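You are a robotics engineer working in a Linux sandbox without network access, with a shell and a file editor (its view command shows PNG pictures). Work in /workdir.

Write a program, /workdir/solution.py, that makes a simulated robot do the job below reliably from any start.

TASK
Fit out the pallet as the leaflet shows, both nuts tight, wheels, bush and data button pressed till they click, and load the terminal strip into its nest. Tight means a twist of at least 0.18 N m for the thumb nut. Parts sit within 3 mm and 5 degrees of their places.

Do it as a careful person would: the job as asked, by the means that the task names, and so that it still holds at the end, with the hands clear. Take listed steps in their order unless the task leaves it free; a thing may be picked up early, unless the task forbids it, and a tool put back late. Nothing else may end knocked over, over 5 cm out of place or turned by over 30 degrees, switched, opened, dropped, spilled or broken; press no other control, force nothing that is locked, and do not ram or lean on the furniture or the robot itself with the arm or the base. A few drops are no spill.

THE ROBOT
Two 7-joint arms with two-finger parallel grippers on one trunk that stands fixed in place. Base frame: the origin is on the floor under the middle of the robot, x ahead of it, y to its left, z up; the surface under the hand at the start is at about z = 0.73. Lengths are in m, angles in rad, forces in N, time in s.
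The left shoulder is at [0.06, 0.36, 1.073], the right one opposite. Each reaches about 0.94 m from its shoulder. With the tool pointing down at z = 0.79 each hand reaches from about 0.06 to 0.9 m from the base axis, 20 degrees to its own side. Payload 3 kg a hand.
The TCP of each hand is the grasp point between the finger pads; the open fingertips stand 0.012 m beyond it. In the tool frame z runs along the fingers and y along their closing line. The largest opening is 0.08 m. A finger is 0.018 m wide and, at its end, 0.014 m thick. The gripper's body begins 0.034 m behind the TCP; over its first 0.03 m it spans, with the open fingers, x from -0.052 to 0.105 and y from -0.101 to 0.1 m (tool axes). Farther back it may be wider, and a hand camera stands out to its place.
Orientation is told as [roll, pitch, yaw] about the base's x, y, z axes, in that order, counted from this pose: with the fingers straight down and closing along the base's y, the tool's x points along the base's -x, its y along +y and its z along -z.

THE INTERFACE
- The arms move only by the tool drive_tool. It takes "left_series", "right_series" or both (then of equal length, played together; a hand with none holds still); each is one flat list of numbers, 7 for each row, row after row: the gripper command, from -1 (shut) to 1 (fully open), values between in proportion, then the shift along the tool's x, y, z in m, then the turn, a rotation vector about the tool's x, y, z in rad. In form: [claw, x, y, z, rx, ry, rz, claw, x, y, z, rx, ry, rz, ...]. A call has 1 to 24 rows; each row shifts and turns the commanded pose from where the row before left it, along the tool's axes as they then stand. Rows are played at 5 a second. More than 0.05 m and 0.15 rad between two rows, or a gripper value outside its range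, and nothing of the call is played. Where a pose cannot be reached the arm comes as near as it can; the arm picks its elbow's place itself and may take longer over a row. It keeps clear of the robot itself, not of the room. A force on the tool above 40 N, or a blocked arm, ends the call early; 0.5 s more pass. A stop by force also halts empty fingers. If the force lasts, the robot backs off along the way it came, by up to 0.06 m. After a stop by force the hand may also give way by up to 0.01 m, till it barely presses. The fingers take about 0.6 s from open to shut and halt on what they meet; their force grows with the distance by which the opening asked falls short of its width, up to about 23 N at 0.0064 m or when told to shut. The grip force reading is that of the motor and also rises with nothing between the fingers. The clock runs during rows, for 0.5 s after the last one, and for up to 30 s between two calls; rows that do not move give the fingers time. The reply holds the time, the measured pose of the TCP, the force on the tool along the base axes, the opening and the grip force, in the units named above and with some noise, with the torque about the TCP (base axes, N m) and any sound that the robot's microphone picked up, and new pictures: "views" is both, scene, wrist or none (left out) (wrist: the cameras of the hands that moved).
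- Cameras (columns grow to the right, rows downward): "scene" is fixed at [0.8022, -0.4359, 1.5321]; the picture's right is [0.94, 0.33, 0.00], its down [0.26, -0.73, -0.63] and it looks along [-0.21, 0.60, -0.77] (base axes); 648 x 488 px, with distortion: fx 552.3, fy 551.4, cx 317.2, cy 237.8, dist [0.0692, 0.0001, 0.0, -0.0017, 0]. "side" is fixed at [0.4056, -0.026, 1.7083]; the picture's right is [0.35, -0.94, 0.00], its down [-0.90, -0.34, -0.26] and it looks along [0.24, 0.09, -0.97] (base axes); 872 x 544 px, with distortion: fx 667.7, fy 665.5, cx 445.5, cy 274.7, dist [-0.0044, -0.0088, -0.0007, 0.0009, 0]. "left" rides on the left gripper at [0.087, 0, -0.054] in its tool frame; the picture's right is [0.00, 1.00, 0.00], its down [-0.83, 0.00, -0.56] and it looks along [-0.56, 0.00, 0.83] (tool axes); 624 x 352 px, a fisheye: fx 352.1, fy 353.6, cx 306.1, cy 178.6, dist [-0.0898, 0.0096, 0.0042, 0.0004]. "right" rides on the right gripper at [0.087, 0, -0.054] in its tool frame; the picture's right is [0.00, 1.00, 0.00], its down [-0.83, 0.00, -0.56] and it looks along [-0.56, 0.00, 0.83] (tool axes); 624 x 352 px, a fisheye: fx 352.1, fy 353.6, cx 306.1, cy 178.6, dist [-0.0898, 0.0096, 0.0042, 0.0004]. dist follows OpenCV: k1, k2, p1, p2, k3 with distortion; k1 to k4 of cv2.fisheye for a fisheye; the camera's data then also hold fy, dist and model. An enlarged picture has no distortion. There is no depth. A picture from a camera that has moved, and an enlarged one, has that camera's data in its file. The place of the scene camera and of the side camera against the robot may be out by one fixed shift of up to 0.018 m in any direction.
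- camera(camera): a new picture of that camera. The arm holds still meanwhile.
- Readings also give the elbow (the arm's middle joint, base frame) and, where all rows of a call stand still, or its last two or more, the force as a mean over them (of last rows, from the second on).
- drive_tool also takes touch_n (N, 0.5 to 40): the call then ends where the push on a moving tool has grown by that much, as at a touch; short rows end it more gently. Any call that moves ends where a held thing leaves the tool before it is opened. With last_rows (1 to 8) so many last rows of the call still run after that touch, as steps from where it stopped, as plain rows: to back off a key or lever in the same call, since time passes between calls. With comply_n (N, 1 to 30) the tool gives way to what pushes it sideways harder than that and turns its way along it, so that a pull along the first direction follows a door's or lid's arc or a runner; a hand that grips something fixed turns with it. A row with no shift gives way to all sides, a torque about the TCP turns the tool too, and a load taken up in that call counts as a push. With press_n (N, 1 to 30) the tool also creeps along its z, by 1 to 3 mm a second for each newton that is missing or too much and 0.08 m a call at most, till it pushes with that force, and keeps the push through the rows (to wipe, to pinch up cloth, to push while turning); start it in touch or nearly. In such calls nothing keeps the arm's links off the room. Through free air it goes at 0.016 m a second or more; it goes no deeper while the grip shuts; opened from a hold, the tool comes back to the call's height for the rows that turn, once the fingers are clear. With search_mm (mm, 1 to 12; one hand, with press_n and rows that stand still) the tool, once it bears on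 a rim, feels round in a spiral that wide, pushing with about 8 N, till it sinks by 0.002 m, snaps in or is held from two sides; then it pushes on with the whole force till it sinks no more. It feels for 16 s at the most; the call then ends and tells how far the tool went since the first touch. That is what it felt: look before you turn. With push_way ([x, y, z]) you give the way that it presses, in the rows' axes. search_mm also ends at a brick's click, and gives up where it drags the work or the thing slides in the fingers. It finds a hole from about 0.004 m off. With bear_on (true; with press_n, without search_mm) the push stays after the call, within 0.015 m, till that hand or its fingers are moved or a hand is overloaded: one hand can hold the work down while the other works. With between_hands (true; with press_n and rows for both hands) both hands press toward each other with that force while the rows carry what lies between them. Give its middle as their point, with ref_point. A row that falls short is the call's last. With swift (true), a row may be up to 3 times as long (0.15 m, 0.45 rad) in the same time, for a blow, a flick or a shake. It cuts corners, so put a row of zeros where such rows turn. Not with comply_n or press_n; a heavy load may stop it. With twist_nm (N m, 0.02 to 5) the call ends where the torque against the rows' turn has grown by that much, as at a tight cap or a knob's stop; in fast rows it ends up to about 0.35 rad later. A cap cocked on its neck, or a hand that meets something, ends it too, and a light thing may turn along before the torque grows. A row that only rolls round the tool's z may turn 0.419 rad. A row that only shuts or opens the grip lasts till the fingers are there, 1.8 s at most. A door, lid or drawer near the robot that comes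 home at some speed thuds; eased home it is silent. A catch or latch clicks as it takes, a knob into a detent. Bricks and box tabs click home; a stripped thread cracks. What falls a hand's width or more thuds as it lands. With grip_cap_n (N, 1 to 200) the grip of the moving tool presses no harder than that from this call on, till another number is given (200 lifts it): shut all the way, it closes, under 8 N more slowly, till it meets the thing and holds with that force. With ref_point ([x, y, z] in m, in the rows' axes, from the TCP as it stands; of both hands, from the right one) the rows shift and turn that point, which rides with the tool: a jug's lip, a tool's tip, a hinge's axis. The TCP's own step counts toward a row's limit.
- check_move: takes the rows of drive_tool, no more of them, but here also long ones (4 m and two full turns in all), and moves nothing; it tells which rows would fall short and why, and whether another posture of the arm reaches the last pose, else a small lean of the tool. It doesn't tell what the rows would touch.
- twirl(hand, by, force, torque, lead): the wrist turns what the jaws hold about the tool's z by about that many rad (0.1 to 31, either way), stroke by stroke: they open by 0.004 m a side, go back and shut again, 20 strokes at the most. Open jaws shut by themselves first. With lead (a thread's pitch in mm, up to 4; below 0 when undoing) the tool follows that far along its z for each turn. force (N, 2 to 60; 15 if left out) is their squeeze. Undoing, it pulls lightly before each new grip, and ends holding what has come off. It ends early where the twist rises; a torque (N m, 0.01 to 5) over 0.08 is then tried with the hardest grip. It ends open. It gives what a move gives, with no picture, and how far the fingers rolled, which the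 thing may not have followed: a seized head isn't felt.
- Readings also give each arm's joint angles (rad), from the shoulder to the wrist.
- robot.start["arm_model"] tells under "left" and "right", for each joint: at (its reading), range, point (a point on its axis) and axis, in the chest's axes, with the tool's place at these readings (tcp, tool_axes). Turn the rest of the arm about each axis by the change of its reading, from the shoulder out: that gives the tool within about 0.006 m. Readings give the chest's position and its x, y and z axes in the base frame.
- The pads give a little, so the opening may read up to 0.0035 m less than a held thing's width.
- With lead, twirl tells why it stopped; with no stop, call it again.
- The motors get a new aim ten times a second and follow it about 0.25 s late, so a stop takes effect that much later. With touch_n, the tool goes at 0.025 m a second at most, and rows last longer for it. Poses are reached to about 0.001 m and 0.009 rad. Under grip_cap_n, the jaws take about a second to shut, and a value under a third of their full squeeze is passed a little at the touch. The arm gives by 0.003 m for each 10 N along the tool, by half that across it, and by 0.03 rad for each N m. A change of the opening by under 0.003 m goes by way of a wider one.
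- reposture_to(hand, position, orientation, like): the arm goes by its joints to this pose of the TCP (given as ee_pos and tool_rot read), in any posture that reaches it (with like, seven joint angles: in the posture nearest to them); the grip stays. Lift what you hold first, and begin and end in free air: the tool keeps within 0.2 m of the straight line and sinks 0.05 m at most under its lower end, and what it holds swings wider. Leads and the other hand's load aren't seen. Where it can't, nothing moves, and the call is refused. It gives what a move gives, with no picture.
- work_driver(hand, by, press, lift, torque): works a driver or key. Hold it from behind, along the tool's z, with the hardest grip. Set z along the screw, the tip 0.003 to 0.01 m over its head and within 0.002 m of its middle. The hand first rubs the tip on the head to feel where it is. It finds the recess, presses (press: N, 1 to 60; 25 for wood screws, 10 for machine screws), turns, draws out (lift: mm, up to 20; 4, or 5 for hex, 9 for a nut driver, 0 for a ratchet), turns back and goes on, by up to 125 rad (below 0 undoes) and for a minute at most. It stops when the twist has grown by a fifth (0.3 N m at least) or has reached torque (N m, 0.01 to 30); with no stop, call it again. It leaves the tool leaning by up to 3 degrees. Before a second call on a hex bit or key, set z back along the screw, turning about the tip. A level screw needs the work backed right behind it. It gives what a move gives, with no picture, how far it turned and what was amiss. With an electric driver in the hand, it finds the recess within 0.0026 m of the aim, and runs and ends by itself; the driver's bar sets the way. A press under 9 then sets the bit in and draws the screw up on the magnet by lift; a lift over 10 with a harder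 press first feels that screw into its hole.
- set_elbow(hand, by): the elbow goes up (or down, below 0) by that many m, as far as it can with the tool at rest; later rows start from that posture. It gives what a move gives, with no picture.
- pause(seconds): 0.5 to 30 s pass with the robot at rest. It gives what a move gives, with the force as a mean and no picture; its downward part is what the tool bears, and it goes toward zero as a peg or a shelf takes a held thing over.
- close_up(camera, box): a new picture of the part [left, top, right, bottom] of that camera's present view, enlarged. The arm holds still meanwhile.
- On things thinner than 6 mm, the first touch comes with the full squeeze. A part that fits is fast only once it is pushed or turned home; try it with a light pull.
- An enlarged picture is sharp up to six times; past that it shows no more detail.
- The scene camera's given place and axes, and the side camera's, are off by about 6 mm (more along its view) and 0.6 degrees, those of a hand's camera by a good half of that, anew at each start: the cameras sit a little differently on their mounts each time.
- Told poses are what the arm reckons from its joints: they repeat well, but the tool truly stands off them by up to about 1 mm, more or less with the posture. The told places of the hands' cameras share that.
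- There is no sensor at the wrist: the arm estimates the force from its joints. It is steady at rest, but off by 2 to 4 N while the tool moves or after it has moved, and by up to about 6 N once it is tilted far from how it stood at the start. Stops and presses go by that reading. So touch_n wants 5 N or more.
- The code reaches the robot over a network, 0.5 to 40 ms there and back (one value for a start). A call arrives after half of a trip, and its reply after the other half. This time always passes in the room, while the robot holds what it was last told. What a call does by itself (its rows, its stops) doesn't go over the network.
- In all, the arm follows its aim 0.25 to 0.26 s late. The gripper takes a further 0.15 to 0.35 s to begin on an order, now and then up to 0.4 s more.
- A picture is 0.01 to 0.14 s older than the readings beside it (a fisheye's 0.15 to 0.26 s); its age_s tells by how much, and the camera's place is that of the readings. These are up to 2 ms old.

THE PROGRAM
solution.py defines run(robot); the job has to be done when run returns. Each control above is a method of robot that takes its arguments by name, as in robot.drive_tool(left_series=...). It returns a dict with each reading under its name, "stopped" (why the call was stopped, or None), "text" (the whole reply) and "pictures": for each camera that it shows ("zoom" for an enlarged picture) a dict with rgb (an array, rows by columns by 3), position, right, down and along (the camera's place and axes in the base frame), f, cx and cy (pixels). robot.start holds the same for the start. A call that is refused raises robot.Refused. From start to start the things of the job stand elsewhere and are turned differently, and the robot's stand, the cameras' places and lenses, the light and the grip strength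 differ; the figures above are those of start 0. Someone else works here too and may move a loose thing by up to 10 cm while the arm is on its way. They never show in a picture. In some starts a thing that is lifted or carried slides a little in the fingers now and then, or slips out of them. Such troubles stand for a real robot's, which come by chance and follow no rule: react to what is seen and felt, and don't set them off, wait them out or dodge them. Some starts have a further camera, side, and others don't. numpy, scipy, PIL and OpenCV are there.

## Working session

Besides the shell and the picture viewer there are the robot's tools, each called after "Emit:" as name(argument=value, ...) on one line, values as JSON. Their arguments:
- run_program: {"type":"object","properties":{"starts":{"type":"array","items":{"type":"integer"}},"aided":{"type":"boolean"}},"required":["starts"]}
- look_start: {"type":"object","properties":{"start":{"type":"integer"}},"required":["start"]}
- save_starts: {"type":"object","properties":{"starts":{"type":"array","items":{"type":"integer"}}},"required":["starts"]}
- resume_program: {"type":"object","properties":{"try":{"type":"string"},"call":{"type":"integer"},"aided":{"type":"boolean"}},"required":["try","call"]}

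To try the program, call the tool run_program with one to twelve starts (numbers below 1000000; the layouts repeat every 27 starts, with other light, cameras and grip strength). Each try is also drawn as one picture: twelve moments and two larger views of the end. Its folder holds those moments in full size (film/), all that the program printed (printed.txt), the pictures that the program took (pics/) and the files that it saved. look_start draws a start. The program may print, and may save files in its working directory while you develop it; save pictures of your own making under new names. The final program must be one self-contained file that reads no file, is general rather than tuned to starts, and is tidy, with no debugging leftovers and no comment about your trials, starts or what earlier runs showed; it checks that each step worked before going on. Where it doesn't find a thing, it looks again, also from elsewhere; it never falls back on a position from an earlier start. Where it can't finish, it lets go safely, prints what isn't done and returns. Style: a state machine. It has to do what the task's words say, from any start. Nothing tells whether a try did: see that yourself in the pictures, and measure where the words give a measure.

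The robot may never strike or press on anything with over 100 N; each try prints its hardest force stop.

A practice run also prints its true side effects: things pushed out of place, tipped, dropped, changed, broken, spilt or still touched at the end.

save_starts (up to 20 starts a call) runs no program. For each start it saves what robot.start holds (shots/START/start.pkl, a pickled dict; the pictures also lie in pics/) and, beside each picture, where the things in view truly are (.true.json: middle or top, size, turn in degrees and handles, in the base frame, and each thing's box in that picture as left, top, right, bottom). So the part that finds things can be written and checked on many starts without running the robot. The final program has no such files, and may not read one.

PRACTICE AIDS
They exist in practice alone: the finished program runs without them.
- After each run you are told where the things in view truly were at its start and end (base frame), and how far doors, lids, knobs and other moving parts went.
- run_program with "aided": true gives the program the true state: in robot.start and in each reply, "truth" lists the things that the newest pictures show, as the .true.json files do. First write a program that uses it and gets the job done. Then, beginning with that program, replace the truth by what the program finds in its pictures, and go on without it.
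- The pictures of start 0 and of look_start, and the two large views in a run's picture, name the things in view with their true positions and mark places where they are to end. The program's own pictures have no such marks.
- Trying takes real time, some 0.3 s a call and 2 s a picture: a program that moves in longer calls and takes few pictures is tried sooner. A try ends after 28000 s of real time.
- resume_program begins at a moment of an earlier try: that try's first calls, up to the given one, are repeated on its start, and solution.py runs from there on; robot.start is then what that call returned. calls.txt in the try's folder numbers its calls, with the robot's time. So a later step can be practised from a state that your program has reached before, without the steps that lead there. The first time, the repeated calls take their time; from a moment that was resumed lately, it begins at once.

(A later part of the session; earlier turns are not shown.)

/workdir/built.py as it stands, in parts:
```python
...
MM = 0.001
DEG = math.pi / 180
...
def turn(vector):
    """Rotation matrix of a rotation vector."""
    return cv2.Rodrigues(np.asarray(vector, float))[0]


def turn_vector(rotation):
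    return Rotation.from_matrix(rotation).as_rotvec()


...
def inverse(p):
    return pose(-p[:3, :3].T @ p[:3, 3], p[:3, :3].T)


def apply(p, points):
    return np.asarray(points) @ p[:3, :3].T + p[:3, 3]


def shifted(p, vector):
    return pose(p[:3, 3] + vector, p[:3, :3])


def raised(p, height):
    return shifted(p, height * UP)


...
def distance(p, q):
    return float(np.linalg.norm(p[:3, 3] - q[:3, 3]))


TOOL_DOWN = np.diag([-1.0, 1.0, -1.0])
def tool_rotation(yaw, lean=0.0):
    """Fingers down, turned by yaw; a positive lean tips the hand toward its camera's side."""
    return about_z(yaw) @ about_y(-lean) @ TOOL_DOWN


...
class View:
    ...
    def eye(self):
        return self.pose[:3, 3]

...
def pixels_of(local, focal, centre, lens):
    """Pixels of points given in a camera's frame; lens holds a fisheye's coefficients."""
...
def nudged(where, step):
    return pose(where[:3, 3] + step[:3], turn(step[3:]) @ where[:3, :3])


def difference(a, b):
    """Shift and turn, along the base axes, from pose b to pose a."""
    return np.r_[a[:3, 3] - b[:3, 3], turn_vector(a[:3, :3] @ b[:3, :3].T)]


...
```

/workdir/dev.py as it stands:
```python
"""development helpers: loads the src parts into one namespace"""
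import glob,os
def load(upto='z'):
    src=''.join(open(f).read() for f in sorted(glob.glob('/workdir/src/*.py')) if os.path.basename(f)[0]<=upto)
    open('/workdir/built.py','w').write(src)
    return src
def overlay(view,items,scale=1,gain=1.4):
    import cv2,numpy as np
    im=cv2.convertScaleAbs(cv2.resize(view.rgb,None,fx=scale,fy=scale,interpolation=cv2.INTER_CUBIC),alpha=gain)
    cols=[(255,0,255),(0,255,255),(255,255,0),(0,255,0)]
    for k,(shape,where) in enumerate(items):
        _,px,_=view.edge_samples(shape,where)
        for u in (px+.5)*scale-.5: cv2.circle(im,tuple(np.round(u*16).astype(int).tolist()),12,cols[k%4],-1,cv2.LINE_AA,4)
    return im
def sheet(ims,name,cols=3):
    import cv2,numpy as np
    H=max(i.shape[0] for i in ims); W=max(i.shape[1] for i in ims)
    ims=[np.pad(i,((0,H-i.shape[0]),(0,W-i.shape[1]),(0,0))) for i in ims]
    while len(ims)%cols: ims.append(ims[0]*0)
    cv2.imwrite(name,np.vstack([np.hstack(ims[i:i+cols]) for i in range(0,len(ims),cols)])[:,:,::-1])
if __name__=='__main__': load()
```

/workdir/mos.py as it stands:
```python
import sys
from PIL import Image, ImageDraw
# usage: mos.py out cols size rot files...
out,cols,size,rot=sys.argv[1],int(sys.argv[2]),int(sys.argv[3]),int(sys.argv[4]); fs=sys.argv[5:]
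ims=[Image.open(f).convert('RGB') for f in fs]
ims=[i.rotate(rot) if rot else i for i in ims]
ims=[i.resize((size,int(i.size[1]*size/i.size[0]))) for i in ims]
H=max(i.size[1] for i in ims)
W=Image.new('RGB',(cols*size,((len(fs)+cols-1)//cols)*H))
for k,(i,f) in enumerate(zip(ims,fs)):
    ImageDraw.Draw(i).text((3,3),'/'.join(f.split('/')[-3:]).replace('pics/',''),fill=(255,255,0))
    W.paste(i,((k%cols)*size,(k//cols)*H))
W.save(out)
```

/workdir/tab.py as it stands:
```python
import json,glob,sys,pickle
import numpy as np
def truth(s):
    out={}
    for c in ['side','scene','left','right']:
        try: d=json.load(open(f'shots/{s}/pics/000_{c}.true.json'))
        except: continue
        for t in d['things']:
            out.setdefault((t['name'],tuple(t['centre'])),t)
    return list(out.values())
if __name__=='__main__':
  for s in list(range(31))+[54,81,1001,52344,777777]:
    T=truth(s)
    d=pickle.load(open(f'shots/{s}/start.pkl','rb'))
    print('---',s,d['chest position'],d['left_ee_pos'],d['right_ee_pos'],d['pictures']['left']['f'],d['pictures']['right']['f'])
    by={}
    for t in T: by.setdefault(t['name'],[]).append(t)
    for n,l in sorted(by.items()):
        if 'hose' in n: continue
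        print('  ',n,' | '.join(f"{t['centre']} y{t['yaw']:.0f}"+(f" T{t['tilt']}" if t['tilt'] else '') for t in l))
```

View /workdir/start0/pics/000_scene.png

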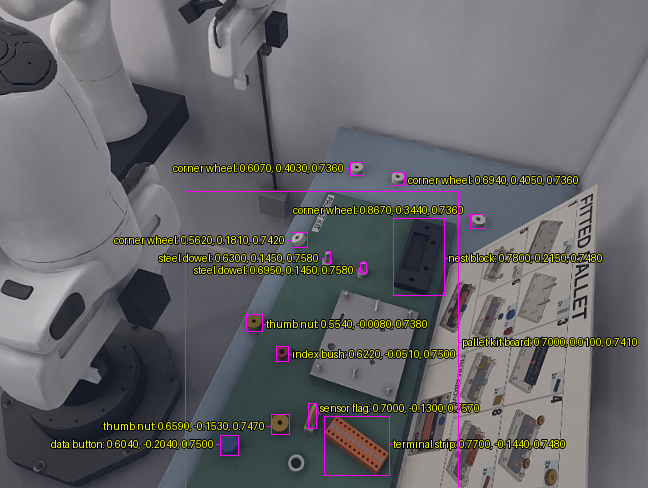

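View /workdir/v/a.png

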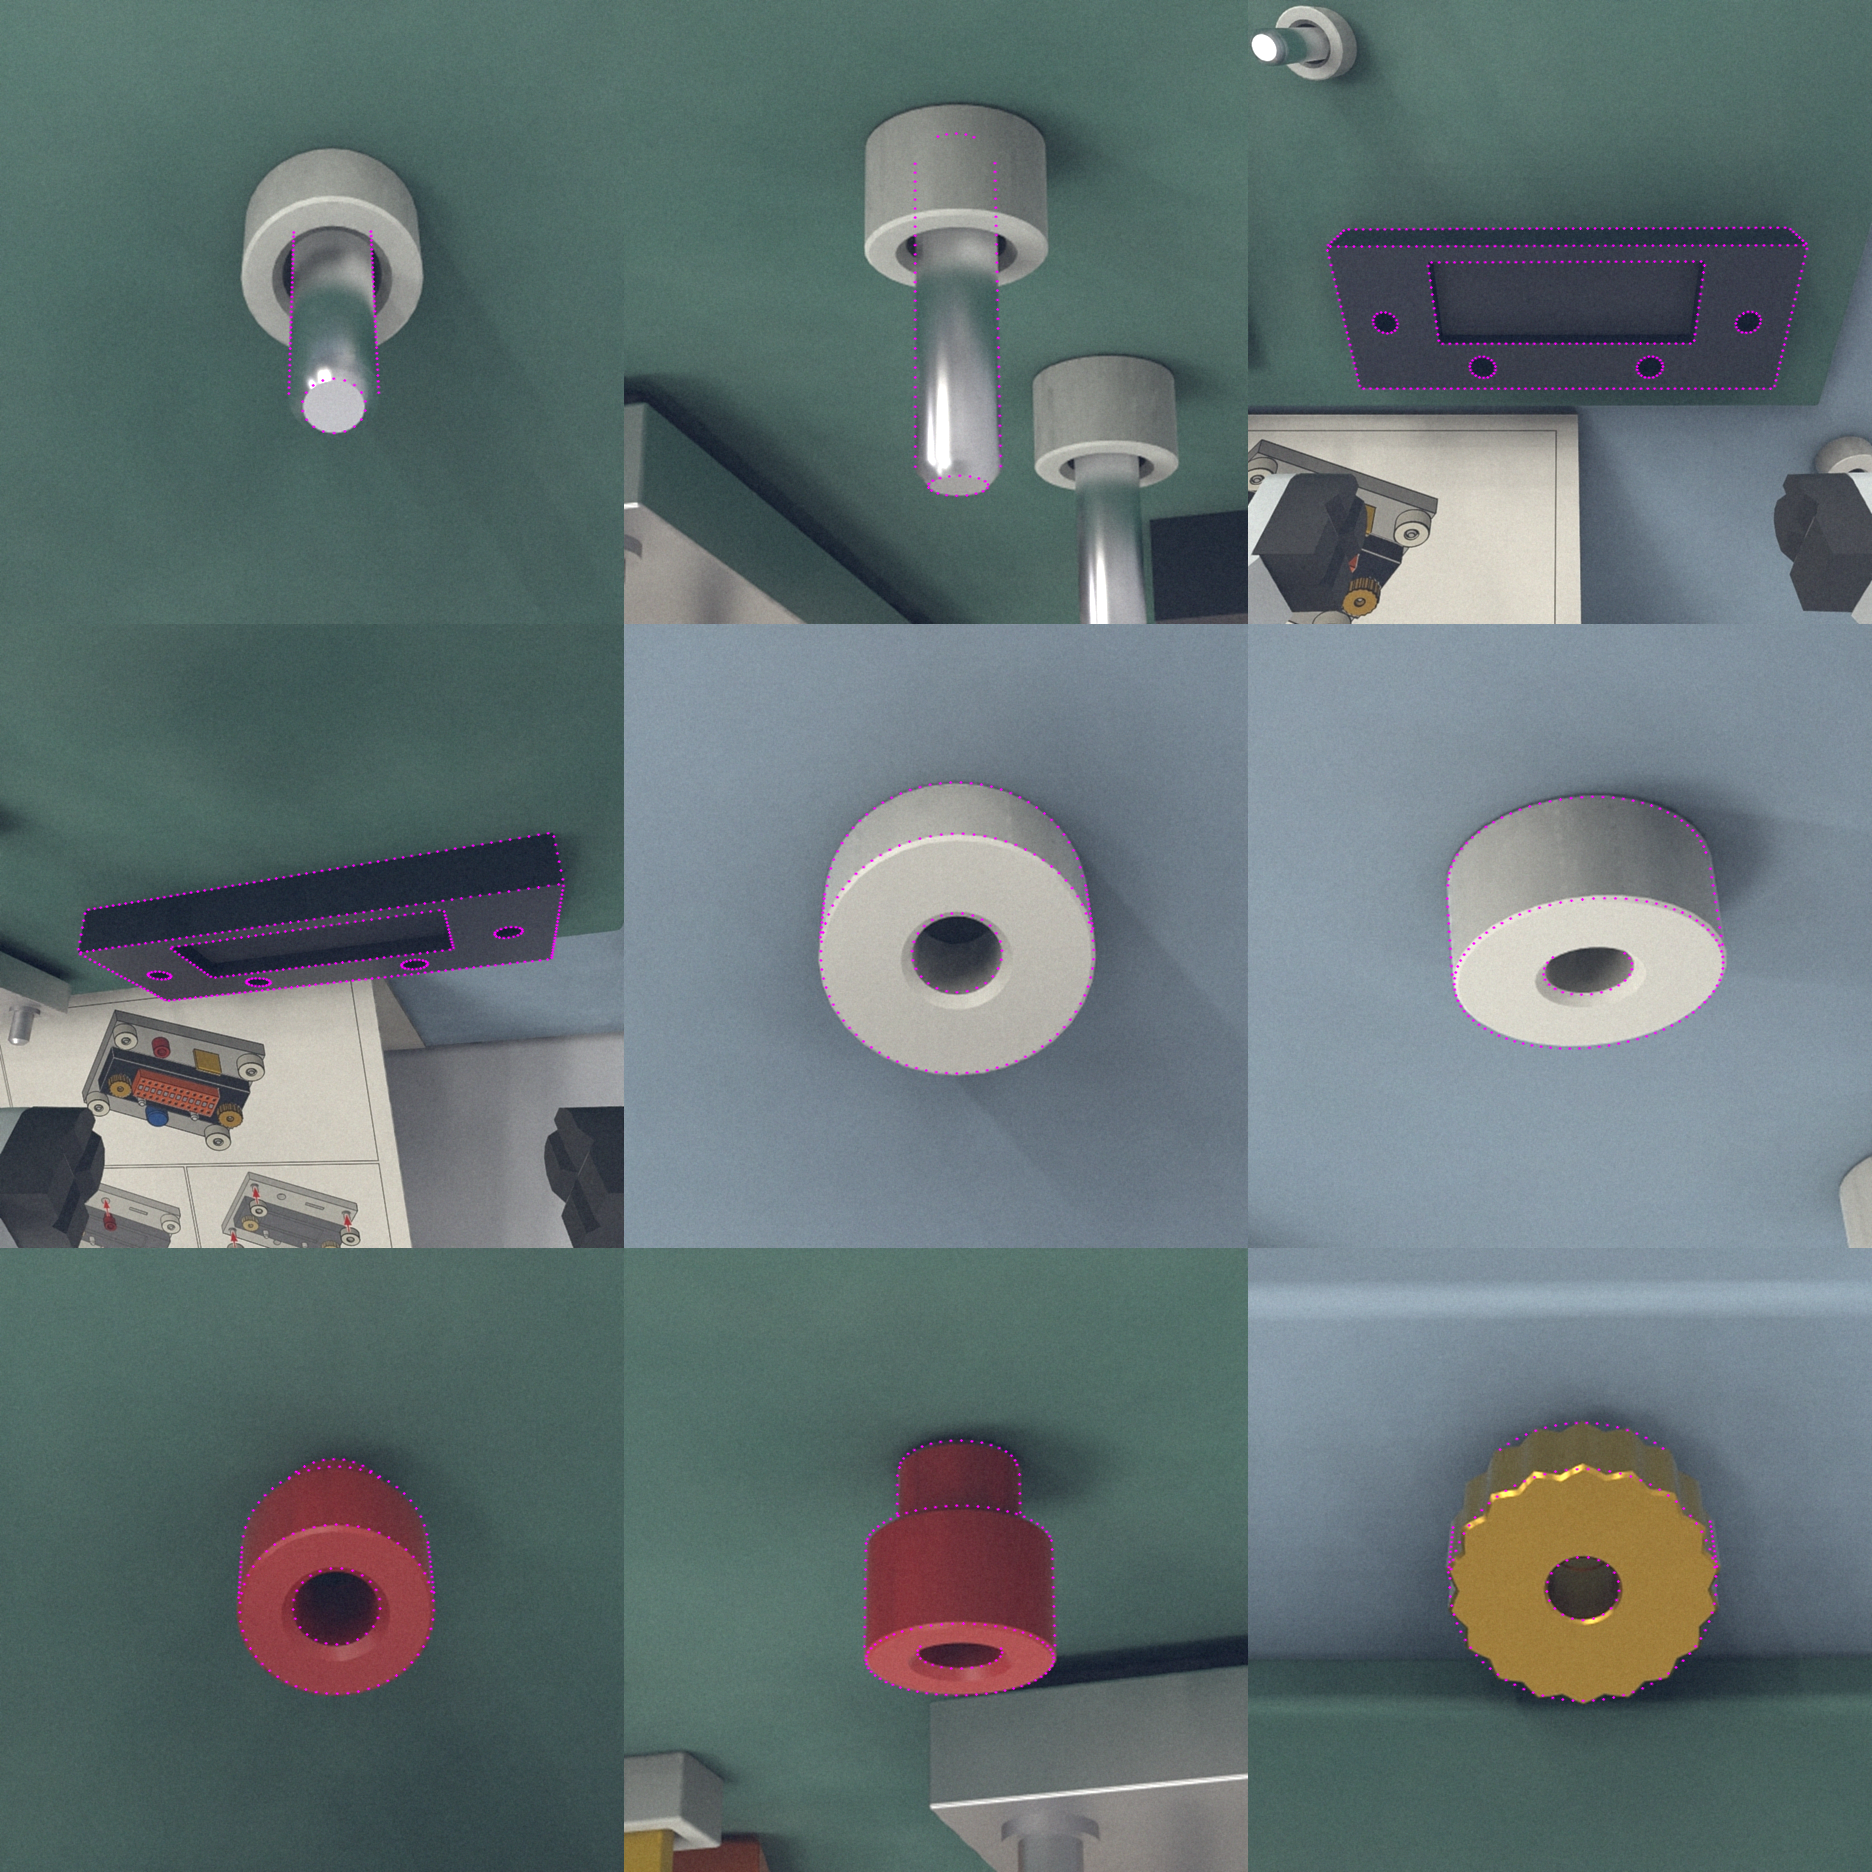

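View /workdir/v/b.png

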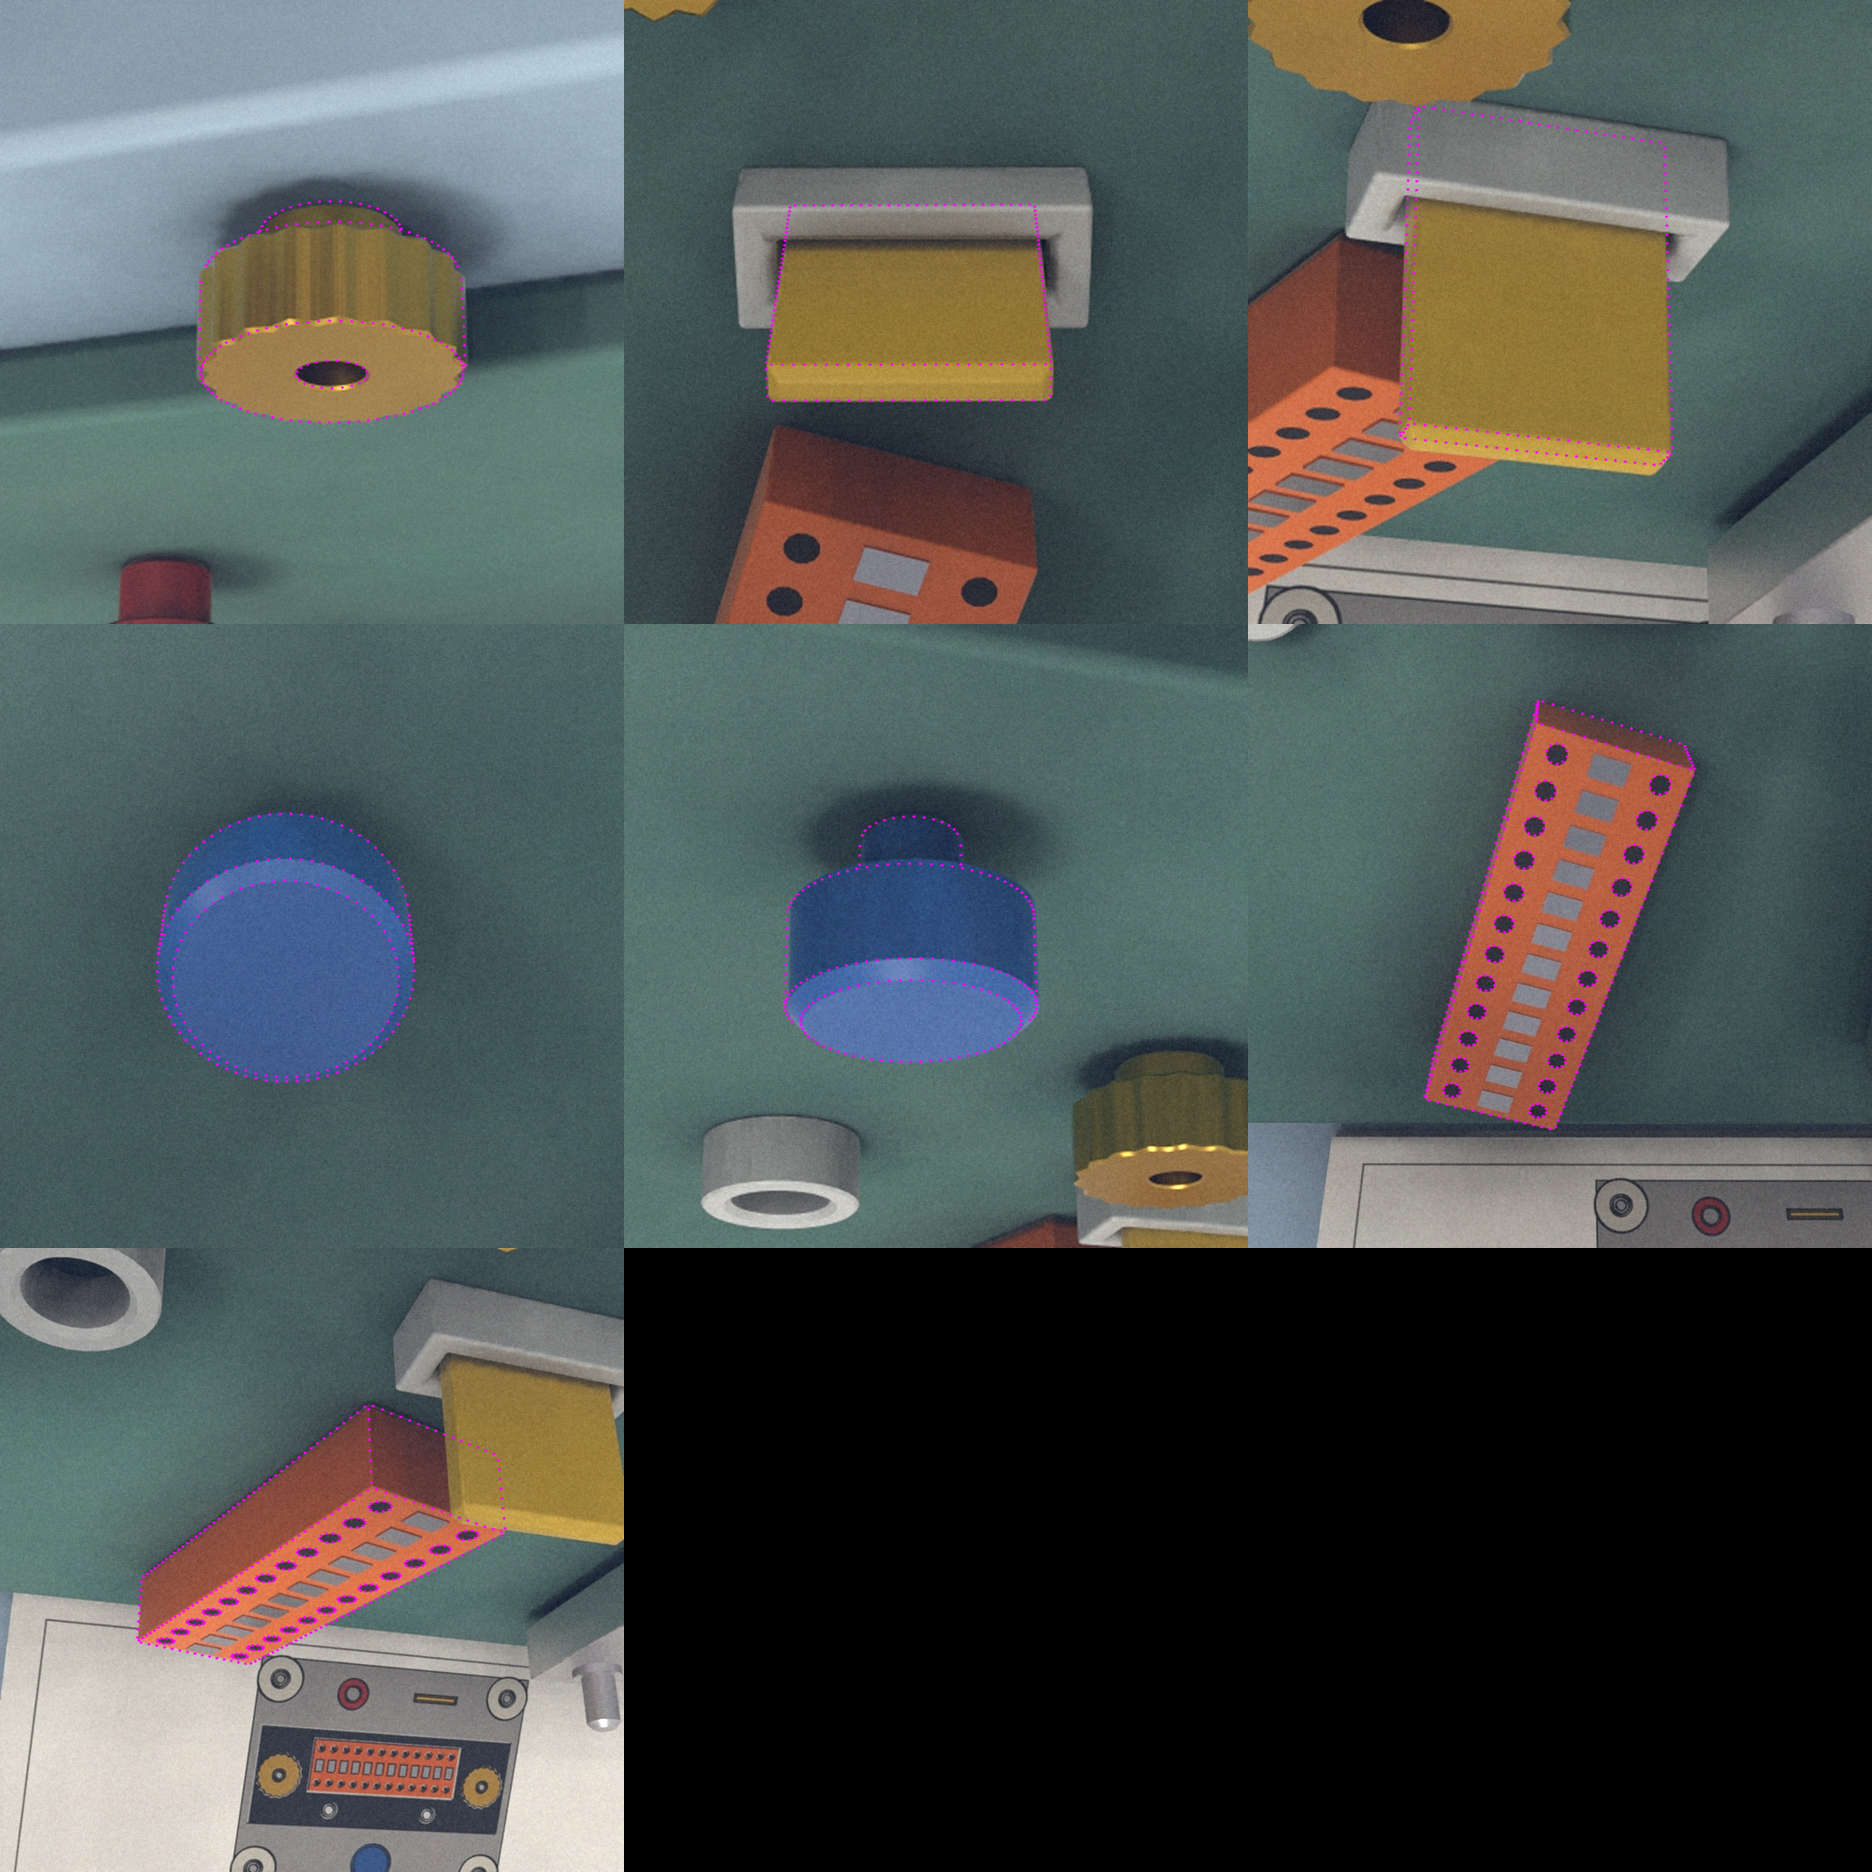

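```bash
cd /workdir; python -c "
from tab import *
for t in truth(0): print(t)
d=pickle.load(open('shots/0/start.pkl','rb'))
print(d['arm_model']['left'])
for s in range(27):
    T={t['name']:t for t in truth(s)}
    f=T['sensor flag']['centre']; c,y0=f[0],f[1]+.14
    P=np.array([c+.04,y0])
    def d(o): 
        p=P+np.array(o)/1e3; return min(np.hypot(p[0]-.06,p[1]-.36),np.hypot(p[0]-.06,p[1]+.36))
    print(s,round(c,2),round(y0,2),'studs %.3f %.3f posts %.3f %.3f btn %.3f dow %.3f %.3f'%(d((0,62)),d((0,-62)),d((54,69)),d((54,-69)),d((49,0)),d((18,30)),d((18,-30))))
"; tail -30 runs/007*/printed.txt | cut -c1-250
```

```text
{'name': 'steel dowel', 'centre': [0.63, 0.145, 0.758], 'size': [0.008, 0.008, 0.036], 'yaw': -90.0, 'tilt': 0, 'foot_top_z': [0.74, 0.776], 'box': [393, 264, 400, 274]}
{'name': 'steel dowel', 'centre': [0.695, 0.145, 0.758], 'size': [0.008, 0.008, 0.036], 'yaw': -90.0, 'tilt': 0, 'foot_top_z': [0.74, 0.776], 'box': [409, 224, 415, 235]}
{'name': 'nest block', 'centre': [0.78, 0.215, 0.748], 'size': [0.152, 0.056, 0.016], 'yaw': -90.0, 'tilt': 0, 'foot_top_z': [0.74, 0.756], 'box': [337, 137, 442, 203]}
{'name': 'sensor flag', 'centre': [0.7, -0.13, 0.757], 'size': [0.026, 0.004, 0.034], 'yaw': -90.0, 'tilt': 0, 'foot_top_z': [0.74, 0.774], 'box': [577, 282, 599, 294]}
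{'name': 'terminal strip', 'centre': [0.77, -0.144, 0.748], 'size': [0.088, 0.03, 0.017], 'yaw': -17.0, 'tilt': 0, 'foot_top_z': [0.74, 0.757], 'box': [584, 221, 634, 280]}
{'name': 'corner wheel', 'centre': [0.867, 0.344, 0.736], 'size': [0.026, 0.026, 0.012], 'yaw': 55.0, 'tilt': 0, 'foot_top_z': [0.73, 0.742], 'box': [328, 92, 345, 110]}
{'name': 'corner wheel', 'centre': [0.694, 0.405, 0.736], 'size': [0.026, 0.026, 0.012], 'yaw': -44.0, 'tilt': 0, 'foot_top_z': [0.73, 0.742], 'box': [249, 173, 268, 191]}
{'name': 'corner wheel', 'centre': [0.607, 0.403, 0.736], 'size': [0.026, 0.026, 0.012], 'yaw': 102.0, 'tilt': 0, 'foot_top_z': [0.73, 0.742], 'box': [227, 222, 246, 240]}
{'name': 'corner wheel', 'centre': [0.562, 0.181, 0.742], 'size': [0.026, 0.026, 0.012], 'yaw': 148.0, 'tilt': 33, 'foot_top_z': [0.727, 0.756], 'box': [348, 296, 368, 315]}
{'name': 'thumb nut', 'centre': [0.659, -0.153, 0.747], 'size': [0.026, 0.026, 0.015], 'yaw': 78.0, 'tilt': 0, 'foot_top_z': [0.74, 0.755], 'box': [584, 311, 603, 329]}
{'name': 'thumb nut', 'centre': [0.554, -0.008, 0.738], 'size': [0.026, 0.026, 0.015], 'yaw': 100.0, 'tilt': 0, 'foot_top_z': [0.73, 0.745], 'box': [467, 345, 485, 363]}
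{'name': 'index bush', 'centre': [0.622, -0.051, 0.75], 'size': [0.018, 0.018, 0.021], 'yaw': 171.0, 'tilt': 0, 'foot_top_z': [0.74, 0.761], 'box': [513, 313, 527, 326]}
{'name': 'data button', 'centre': [0.604, -0.204, 0.75], 'size': [0.024, 0.024, 0.02], 'yaw': 3.0, 'tilt': 0, 'foot_top_z': [0.74, 0.76], 'box': [608, 359, 626, 376]}
{'name': 'blue hose plug', 'centre': [0.682, -0.424, 0.747], 'size': [0.014, 0.014, 0.045], 'yaw': -112.0, 'tilt': 90, 'foot_top_z': [0.74, 0.754]}
{'name': 'red hose plug', 'centre': [0.727, -0.424, 0.747], 'size': [0.014, 0.014, 0.045], 'yaw': -112.0, 'tilt': 90, 'foot_top_z': [0.74, 0.754]}
{'name': 'pallet kit board', 'centre': [0.7, 0.01, 0.741], 'size': [0.62, 0.26, 0.022], 'yaw': -90.0, 'tilt': 0, 'foot_top_z': [0.73, 0.752], 'box': [276, 125, 717, 411]}
{'at': [0.10071, -0.36634, 0.13718, 2.52933, 0.05899, 0.97599, 0.19565], 'range': [[-2.86234, 2.86234], [-1.72788, 1.72788], [-2.86234, 2.86234], [0.10472, 3.03687], [-2.86234, 2.86234], [-0.57596, 3.12414], [-3.64774, 2.07694]], 'point': [[0.06, 0.36, 0.0], [0.06, 0.36, 0.0], [-0.0526, 0.3714, 0.295], [0.0221, 0.3525, 0.3243], [0.3785, 0.2769, 0.1775], [0.3785, 0.2769, 0.1775], [0.4649, 0.2598, 0.0705]], 'axis': [[0.0, 0.0, -1.0], [0.1004, 0.9949, 0.0], [0.3564, -0.036, -0.9336], [0.2265, 0.9728, 0.049], [-0.8127, 0.161, 0.56], [0.1944, 0.9809, 0.0001], [-0.0005, 0.0, 1.0]], 'slides': [False, False, False, False, False, False, False], 'tcp': [0.4649, 0.2598, -0.0295], 'tool_axes': [[-1.0, 0.0, -0.0005], [0.0, 1.0, 0.0], [0.0005, 0.0, -1.0]]}
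0 0.7 0.01 studs 0.738 0.747 posts 0.786 0.793 btn 0.809 dow 0.768 0.776
1 0.7 0.06 studs 0.720 0.768 posts 0.769 0.814 btn 0.788 dow 0.748 0.772
2 0.7 0.11 studs 0.706 0.748 posts 0.756 0.800 btn 0.771 dow 0.732 0.752
3 0.75 0.06 studs 0.768 0.813 posts 0.817 0.859 btn 0.835 dow 0.795 0.818
4 0.8 0.06 studs 0.816 0.858 posts 0.865 0.905 btn 0.882 dow 0.842 0.864
5 0.75 0.06 studs 0.768 0.813 posts 0.817 0.859 btn 0.835 dow 0.795 0.818
6 0.7 0.16 studs 0.694 0.729 posts 0.746 0.782 btn 0.756 dow 0.718 0.735
7 0.7 0.06 studs 0.720 0.768 posts 0.769 0.814 btn 0.788 dow 0.748 0.772
8 0.75 0.01 studs 0.785 0.792 posts 0.833 0.840 btn 0.854 dow 0.814 0.822
9 0.75 0.11 studs 0.754 0.794 posts 0.805 0.846 btn 0.818 dow 0.780 0.799
10 0.7 0.01 studs 0.738 0.747 posts 0.786 0.793 btn 0.809 dow 0.768 0.776
11 0.7 0.01 studs 0.738 0.747 posts 0.786 0.793 btn 0.809 dow 0.768 0.776
12 0.7 0.01 studs 0.738 0.747 posts 0.786 0.793 btn 0.809 dow 0.768 0.776
13 0.7 0.06 studs 0.720 0.768 posts 0.769 0.814 btn 0.788 dow 0.748 0.772
14 0.7 0.01 studs 0.738 0.747 posts 0.786 0.793 btn 0.809 dow 0.768 0.776
15 0.75 0.06 studs 0.768 0.813 posts 0.817 0.859 btn 0.835 dow 0.795 0.818
16 0.75 0.06 studs 0.768 0.813 posts 0.817 0.859 btn 0.835 dow 0.795 0.818
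17 0.7 0.01 studs 0.738 0.747 posts 0.786 0.793 btn 0.809 dow 0.768 0.776
18 0.75 0.01 studs 0.785 0.792 posts 0.833 0.840 btn 0.854 dow 0.814 0.822
19 0.7 0.16 studs 0.694 0.729 posts 0.746 0.782 btn 0.756 dow 0.718 0.735
20 0.75 0.01 studs 0.785 0.792 posts 0.833 0.840 btn 0.854 dow 0.814 0.822
21 0.75 0.11 studs 0.754 0.794 posts 0.805 0.846 btn 0.818 dow 0.780 0.799
22 0.75 0.06 studs 0.768 0.813 posts 0.817 0.859 btn 0.835 dow 0.795 0.818
23 0.8 0.01 studs 0.831 0.839 posts 0.880 0.887 btn 0.900 dow 0.860 0.867
24 0.7 0.11 studs 0.706 0.748 posts 0.756 0.800 btn 0.771 dow 0.732 0.752
25 0.75 0.11 studs 0.754 0.794 posts 0.805 0.846 btn 0.818 dow 0.780 0.799
26 0.7 0.16 studs 0.694 0.729 posts 0.746 0.782 btn 0.756 dow 0.718 0.735tail: option used in invalid context -- 3
```

```bash
cd /workdir; cat > xl.py <<'EOF'
"""experiment helpers"""
import sys; sys.path.insert(0,'/workdir')
import dev; exec(dev.load('c'))
import pickle,re
np.set_printoptions(precision=2,suppress=True,linewidth=200)
ALONG=np.array([-0.5625,0,0.8268]); CAM=pose((0.0867,0,-0.0536),np.column_stack([[0,1,0],np.cross(ALONG,[0,1,0]),ALONG]))
LENS=[-0.0898,0.0096,0.0042,0.0004]
class A:
    def __init__(s,robot,h,shared):
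        s.r=robot; s.h=h; s.sh=shared; s.aim=s.pose; s.grip=min(1,shared['last'][h+'_opening']/0.04-1); s.corr=np.eye(4)
    @property
    def last(s): return s.sh['last']
    @property
    def pose(s): return pose(s.last[s.h+'_ee_pos'],Rotation.from_euler('xyz',s.last[s.h+'_tool_rot']).as_matrix()@TOOL_DOWN)
    @property
    def force(s): return np.array(s.last[s.h+'_wrist_force'])
    @property
    def opening(s): return s.last[s.h+'_opening']
    def rows(s,a,b,step=0.045):
        rv=turn_vector(a[:3,:3].T@b[:3,:3]); d=b[:3,3]-a[:3,3]
        n=int(max(1,np.ceil(np.linalg.norm(d)/step),np.ceil(np.linalg.norm(rv)/0.14)))
        return [[s.grip,*((a[:3,:3]@turn(rv*i/n)).T@d/n),*(rv/n)] for i in range(n)]
    def send(s,rows,**kw):
        for i in range(0,len(rows),24):
            s.sh['last']=s.r.drive_tool(**{s.h+'_series':[float(x) for r in rows[i:i+24] for x in r]},**kw); s.sh['n']+=1
            if s.last['stopped']: break
        return s.last
    def go(s,*goals,step=0.045,still=0,frm=None,**kw):
        a=s.pose if frm is None else frm; rows=[]
        for b in goals: rows+=s.rows(a,b,step); a=b
        s.aim=a
        return s.send(rows+[[s.grip,0,0,0,0,0,0]]*still,**kw)
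    def exact(s,b,n=3):
        for i in range(n):
            s.go(b,still=2)
            if distance(b,s.pose)<0.15*MM: break
    def jaw(s,w,n=1,**kw):
        s.grip=max(-1,min(1,w/0.04-1)); return s.send([[s.grip,0,0,0,0,0,0]]*n,**kw)
    def call(s,name,**kw):
        s.sh['last']=getattr(s.r,name)(**kw); s.sh['n']+=1; return s.last
    def zoom(s,P,rad):
        c=s.pose@CAM; loc=apply(inverse(c),np.atleast_2d(P)); uv=pixels_of(loc,np.array([352.1,353.6]),np.array([306.1,178.6]),LENS)[0]
        r=min(rad/np.linalg.norm(loc)*352,176); uv=np.clip(uv,r,np.array([624,352])-r)
        z=s.r.close_up(camera=s.h,box=[int(round(x)) for x in (uv[0]-r,uv[1]-r,uv[0]+r,uv[1]+r)])['pictures']['zoom']; s.sh['n']+=1
        return z
    def say(s,tag,text=True):
        l=s.last; t=l['text']; extra=[x for x in t.split('\n') if not re.match(r'(time_s|left_|right_|chest|truth)',x.strip())]
        print(f"[{s.sh['n']}] {tag}",s.pose[:3,3]*1e3,np.array(l[s.h+'_tool_rot'])/DEG,'F',s.force,'T',np.array(l[s.h+'_ft_torque']),'op %.1f gf %.1f'%(s.opening*1e3,l[s.h+'_finger_force']),'|'.join(extra)[:400] if text else '')
def arms(robot):
    sh={'last':robot.start,'n':0}; return A(robot,'left',sh),A(robot,'right',sh)
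def tp(p,yaw=0,lean=0): return pose(p,tool_rotation(yaw*DEG,lean*DEG))
def look(P,dist,yaw,lean=0):
    R=tool_rotation(yaw*DEG,lean*DEG); return pose(np.array(P)-R@(ALONG*dist+CAM[:3,3]),R)
EOF
cat > solution.py <<'EOF'
import sys; sys.path.insert(0,'/workdir')
from xl import *
def run(robot):
    L,R=arms(robot)
    R.go(tp([0.4,-0.45,1.05]))
    L.jaw(0.03)
    g=tp([0.695,0.145,0.769],-90)
    L.go(raised(g,0.05)); L.say('hover')
    for i in range(3): L.jaw(0.03,2); L.say('still',0)
    for d in (0.3,0.3,-0.3,-0.3,0.1,0.1):
        L.send([[L.grip,d*MM,0,0,0,0,0],[L.grip,0,0,0,0,0,0],[L.grip,0,0,0,0,0,0]]); L.say('x%+.1f'%d,0)
    L.exact(g); L.say('at')
    L.jaw(0); L.say('shut'); L.jaw(0,2); L.say('shut')
    L.go(raised(g,0.05),still=3); L.say('up')
    L.zoom(L.pose[:3,3]-[0,0,0.01],0.03)
    t=tp([0.7585,0.04,0.757+0.029],-90)
    L.go(raised(t,0.05)); L.exact(raised(t,0.004)); L.say('hover')
    L.zoom(L.pose[:3,3]-[0,0,0.02],0.03)
    L.zoom(L.pose[:3,3]-[0,0,0.02],0.08)
    L.go(raised(t,-0.02),step=0.003,touch_n=6); L.say('down')
    L.jaw(0,3); L.say('still')
    L.send([[L.grip,0,0,0,0,0,0]]*4,press_n=10,search_mm=3); L.say('search')
    L.jaw(0,3); L.say('still')
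    L.zoom(L.pose[:3,3]-[0,0,0.01],0.03)
    L.jaw(0.02); L.say('open')
    L.go(raised(L.pose,0.06),still=2,views='both'); L.say('up')
EOF
```

```text
(no output)
```

Emit:
run_program(starts=[0], aided=true)

```text
start 0: the program ran to its end; ended at 40 s after 32 calls; force stops 0; side effects: none; picture: runs/009_start0/film.png
truly, at the start (base frame, m): steel dowel middle [0.63, 0.145, 0.758], turned -90.0 degrees; steel dowel middle [0.695, 0.145, 0.758], turned -90.0 degrees; nest block middle [0.78, 0.215, 0.748], turned -90.0 degrees; sensor flag middle [0.7, -0.13, 0.757], turned -90.0 degrees; terminal strip middle [0.77, -0.144, 0.748], turned -17.0 degrees; corner wheel middle [0.867, 0.344, 0.736], turned 55.0 degrees; corner wheel middle [0.694, 0.405, 0.736], turned -44.0 degrees; corner wheel middle [0.607, 0.403, 0.736], turned 102.0 degrees; corner wheel middle [0.562, 0.181, 0.742], turned 148.0 degrees; thumb nut middle [0.659, -0.153, 0.747], turned 78.0 degrees; thumb nut middle [0.554, -0.008, 0.738], turned 100.0 degrees; index bush middle [0.622, -0.051, 0.75], turned 171.0 degrees; data button middle [0.604, -0.204, 0.75], turned 3.0 degrees; blue hose plug middle [0.682, -0.424, 0.747], turned -112.0 degrees; red hose plug middle [0.727, -0.424, 0.747], turned -112.0 degrees; pallet kit board middle [0.7, 0.01, 0.741], turned -90.0 degrees
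truly, at the end (base frame, m): steel dowel middle [0.63, 0.145, 0.758], turned -90.0 degrees; steel dowel middle [0.758, 0.04, 0.766], turned -90.0 degrees; nest block middle [0.78, 0.215, 0.748], turned -90.0 degrees; sensor flag middle [0.7, -0.13, 0.757], turned -90.0 degrees; terminal strip middle [0.77, -0.144, 0.748], turned -17.0 degrees; corner wheel middle [0.867, 0.344, 0.736], turned 55.0 degrees; corner wheel middle [0.694, 0.405, 0.736], turned -44.0 degrees; corner wheel middle [0.607, 0.403, 0.736], turned 102.0 degrees; corner wheel middle [0.562, 0.181, 0.742], turned 148.0 degrees; thumb nut middle [0.659, -0.153, 0.747], turned 78.0 degrees; thumb nut middle [0.554, -0.008, 0.738], turned 100.0 degrees; index bush middle [0.622, -0.051, 0.75], turned 171.0 degrees; data button middle [0.604, -0.204, 0.75], turned 3.0 degrees; pallet plate middle [0.74, 0.01, 0.763], turned -90.0 degrees; pallet kit board middle [0.7, 0.01, 0.741], turned -90.0 degrees; pallet leaflet middle [0.934, 0.01, 0.863], turned -90.0 degrees
0.28  0.05] op 29.8 gf 0.0 
[11] x+0.1 [694.8 145.5 818.8] [  0.     0.17 -89.84] F [-1.1  0.1  0.4] T [-0.02 -0.21  0.03] op 29.8 gf 0.1 
[12] x+0.1 [694.8 145.5 818.8] [  0.     0.17 -89.84] F [-1.   0.3  0.3] T [-0.06 -0.2   0.06] op 29.8 gf 0.1 
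[15] at [695.4 144.2 768.3] [ -0.23   0.29 -90.3 ] F [-1.8  0.8  1.2] T [-0.12 -0.32  0.02] op 29.8 gf 0.0 left joints allow a turn about the tool's z of: [2.967, -3.84]
[16] shut [695.4 144.2 768.4] [ -0.23   0.29 -90.3 ] F [-1.8  0.9  1.2] T [-0.07 -0.36  0.05] op 7.4 gf 22.9 left joints allow a turn about the tool's z of: [2.967, -3.84]
[17] shut [695.4 144.2 768.4] [ -0.23   0.29 -90.3 ] F [-1.8  0.9  1.4] T [-0.07 -0.35  0.05] op 7.4 gf 22.6 left joints allow a turn about the tool's z of: [2.967, -3.84]
[18] up [694.5 145.5 819.2] [  0.23  -0.11 -89.9 ] F [-0.6  0.   0.7] T [-0.03 -0.17  0.02] op 7.4 gf 23.2 left joints allow a turn about the tool's z of: [2.967, -3.84]
[23] hover [758.5  40.6 790.7] [ -0.11   0.4  -89.9 ] F [-0.8  0.4  0.2] T [ 0.   -0.17  0.06] op 7.4 gf 23.2 left joints allow a turn about the tool's z of: [2.793, -3.491]
[26] down [758.9  39.6 776.5] [  0.    -0.11 -90.3 ] F [-0.9  0.4  2.5] T [ 0.02 -0.14  0.08] op 7.4 gf 23.7 left joints allow a turn about the tool's z of: [2.793, -3.491]|stopped in row 8 (left hand): the force on the tool changed by as much as was asked; the commanded pose now lies on the row's line, as far along as the tool got
[27] still [758.9  39.6 776.5] [  0.    -0.11 -90.3 ] F [-0.9  0.4  2.3] T [ 0.01 -0.17  0.1 ] op 7.4 gf 23.2 left joints allow a turn about the tool's z of: [2.793, -3.491]
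[28] search [757.5  39.7 776.1] [  1.32  -0.17 -90.18] F [ 1.1 -0.7  1.1] T [ 0.06 -0.22 -0.01] op 7.4 gf 22.9 left joints allow a turn about the tool's z of: [2.793, -3.491]|the left tool went since the first touch: [-0.0015, 0.0002, -0.0001]|stopped in row 4 (left hand): it sank and bears again, or is held from two sides; the commanded pose is now the measured one
[29] still [757.5  39.7 776.1] [  1.32  -0.17 -90.18] F [ 1.5 -0.4  1.1] T [ 0.1  -0.19 -0.03] op 7.4 gf 22.8 left joints allow a turn about the tool's z of: [2.793, -3.491]
[31] open [756.8  39.6 776.1] [  1.2   -0.17 -90.18] F [-1.2 -0.4  0.8] T [ 0.15 -0.26 -0.03] op 20.4 gf 0.1 left joints allow a turn about the tool's z of: [2.793, -3.491]
[32] up [756.5  39.2 836.4] [  1.32  -0.17 -90.18] F [0.3 0.1 1.4] T [ 0.1  -0.09 -0.13] op 20.4 gf 0.1 left joints allow a turn about the tool's z of: [2.793, -3.491]
```

```bash
cd /workdir; head -12 runs/009_start0/printed.txt; ls runs/009_start0/pics; python mos.py v/a.png 4 480 0 runs/009_start0/pics/*zoom.png; sed -i 's/(time_s|left_|right_|chest|truth)/(time_s|left_|right_|chest|truth|left joints|right joints)/' xl.py
```

```text
[3] hover [695.3 144.9 818.5] [ -0.17   0.29 -90.13] F [-1.6  0.4  0.8] T [ 0.   -0.19  0.03] op 29.8 gf 0.1 left joints allow a turn about the tool's z of: [2.967, -3.84]
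[4] still [694.8 145.5 818.8] [  0.     0.17 -89.84] F [-1.2  0.2  0.6] T [-0.09 -0.2  -0.02] op 29.8 gf 0.2 
[5] still [694.8 145.5 818.8] [  0.     0.17 -89.84] F [-1.1  0.5  0.5] T [-0.12 -0.19 -0.05] op 29.8 gf 0.0 
[6] still [694.8 145.5 818.8] [  0.     0.17 -89.84] F [-1.2  0.3  0.6] T [-0.06 -0.18 -0.03] op 29.8 gf 0.1 
[7] x+0.3 [694.8 145.5 818.8] [  0.     0.17 -89.84] F [-1.1  0.2  0.4] T [-0.05 -0.19 -0.04] op 29.8 gf 0.0 
[8] x+0.3 [694.8 145.5 818.8] [  0.     0.17 -89.84] F [-1.   0.1  0.6] T [-0.04 -0.2   0.01] op 29.8 gf 0.2 
[9] x-0.3 [694.8 145.5 818.8] [  0.     0.17 -89.84] F [-1.   0.   0.6] T [-0.03 -0.22  0.05] op 29.8 gf 0.1 
[10] x-0.3 [694.8 145.5 818.8] [  0.     0.17 -89.84] F [-1.3  0.1  0.3] T [-0.06 -0.28  0.05] op 29.8 gf 0.0 
[11] x+0.1 [694.8 145.5 818.8] [  0.     0.17 -89.84] F [-1.1  0.1  0.4] T [-0.02 -0.21  0.03] op 29.8 gf 0.1 
[12] x+0.1 [694.8 145.5 818.8] [  0.     0.17 -89.84] F [-1.   0.3  0.3] T [-0.06 -0.2   0.06] op 29.8 gf 0.1 
[15] at [695.4 144.2 768.3] [ -0.23   0.29 -90.3 ] F [-1.8  0.8  1.2] T [-0.12 -0.32  0.02] op 29.8 gf 0.0 left joints allow a turn about the tool's z of: [2.967, -3.84]
[16] shut [695.4 144.2 768.4] [ -0.23   0.29 -90.3 ] F [-1.8  0.9  1.2] T [-0.07 -0.36  0.05] op 7.4 gf 22.9 left joints allow a turn about the tool's z of: [2.967, -3.84]
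000_left.json
000_left.png
000_right.json
000_right.png
000_scene.json
000_scene.png
000_side.json
000_side.png
023_zoom.json
023_zoom.png
028_zoom.json
028_zoom.png
029_zoom.json
029_zoom.png
036_zoom.json
036_zoom.png
038_left.json
038_left.png
038_scene.json
038_scene.png
```

View /workdir/v/a.png

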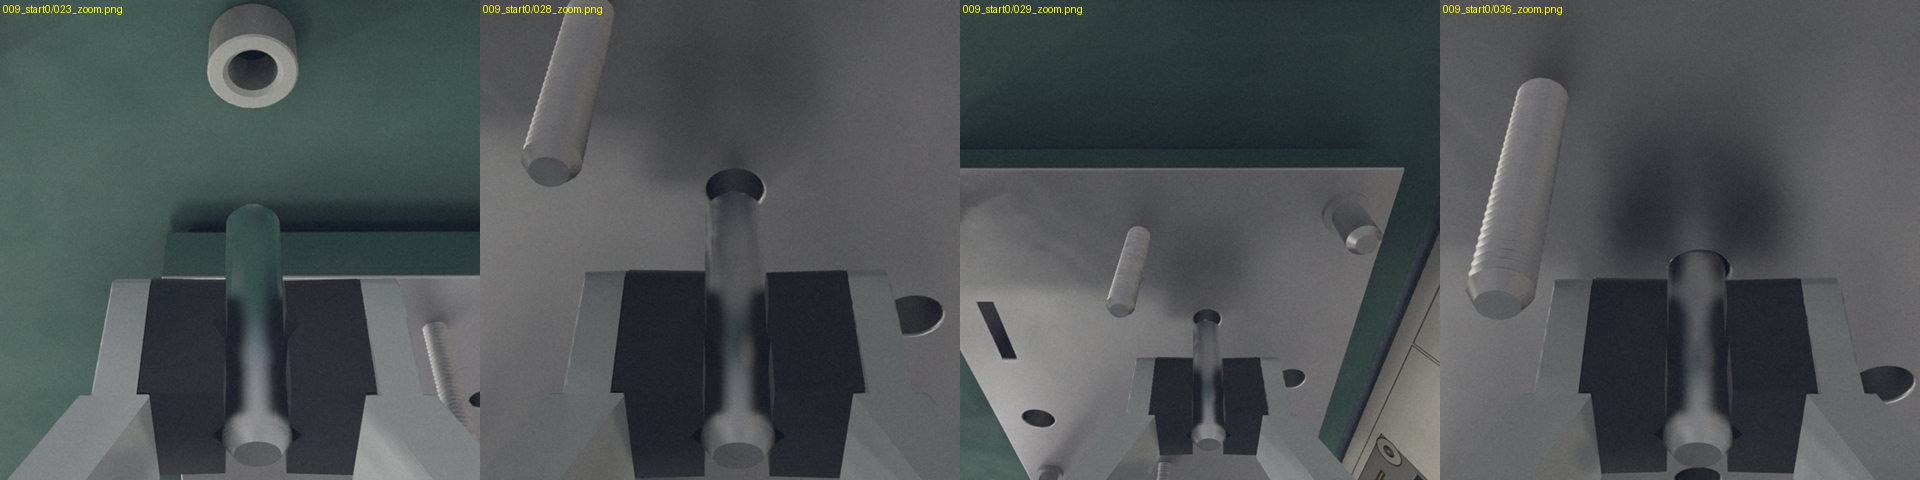

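```bash
cd /workdir; cat > solution.py <<'EOF'
import sys; sys.path.insert(0,'/workdir')
from xl import *
def run(robot):
    L,R=arms(robot)
    def go(*g,**k): L.go(*g,frm=L.aim,**k)
    def e(tag,g=None): print(tag,difference(L.pose,L.aim if g is None else g)*[1e3,1e3,1e3,57.3,57.3,57.3],L.force)
    R.go(tp([0.4,-0.45,1.05]))
    for P,yaw in (([0.758,0.04,0.83],-90),([0.70,0.25,0.83],0),([0.62,0.0,0.83],-45)):
        g=tp(P,yaw)
        go(raised(g,0.05)); e('hover')
        go(g); e('down'); L.jaw(0.08,2); e(' still'); L.jaw(0.08,4); e(' still')
        go(raised(g,0.02),g,step=0.005); e('slow down');L.jaw(0.08,3); e(' still')
        for d in ([0.02,0,0],[0,0.02,0],[0,-0.02,0]):
            go(shifted(g,d),g); e('from %s'%d);L.jaw(0.08,3); e(' still')
        seq=[nudged(g,np.array([s*a*MM*0.7,s*a*MM,s*a*MM*0.7,s*a*.004,s*a*.004,s*a*.004])) for a,s in zip((3,2.4,1.9,1.5,1.1,0.8,0.5,0.3),itertools.cycle((1,-1)))]
        go(*seq,g,still=2); e('dither')
        go(raised(g,0.02),g,step=0.01,still=2); e('down',g)
        for i in range(3):
            c=difference(g,L.pose); a=nudged(L.aim,c); go(raised(a,0.006),a,step=0.003,still=2); e(' corr',g)
        go(raised(L.aim,-0.01),step=0.002); e(' on',raised(g,-0.01))
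EOF
```

```text
(no output)
```

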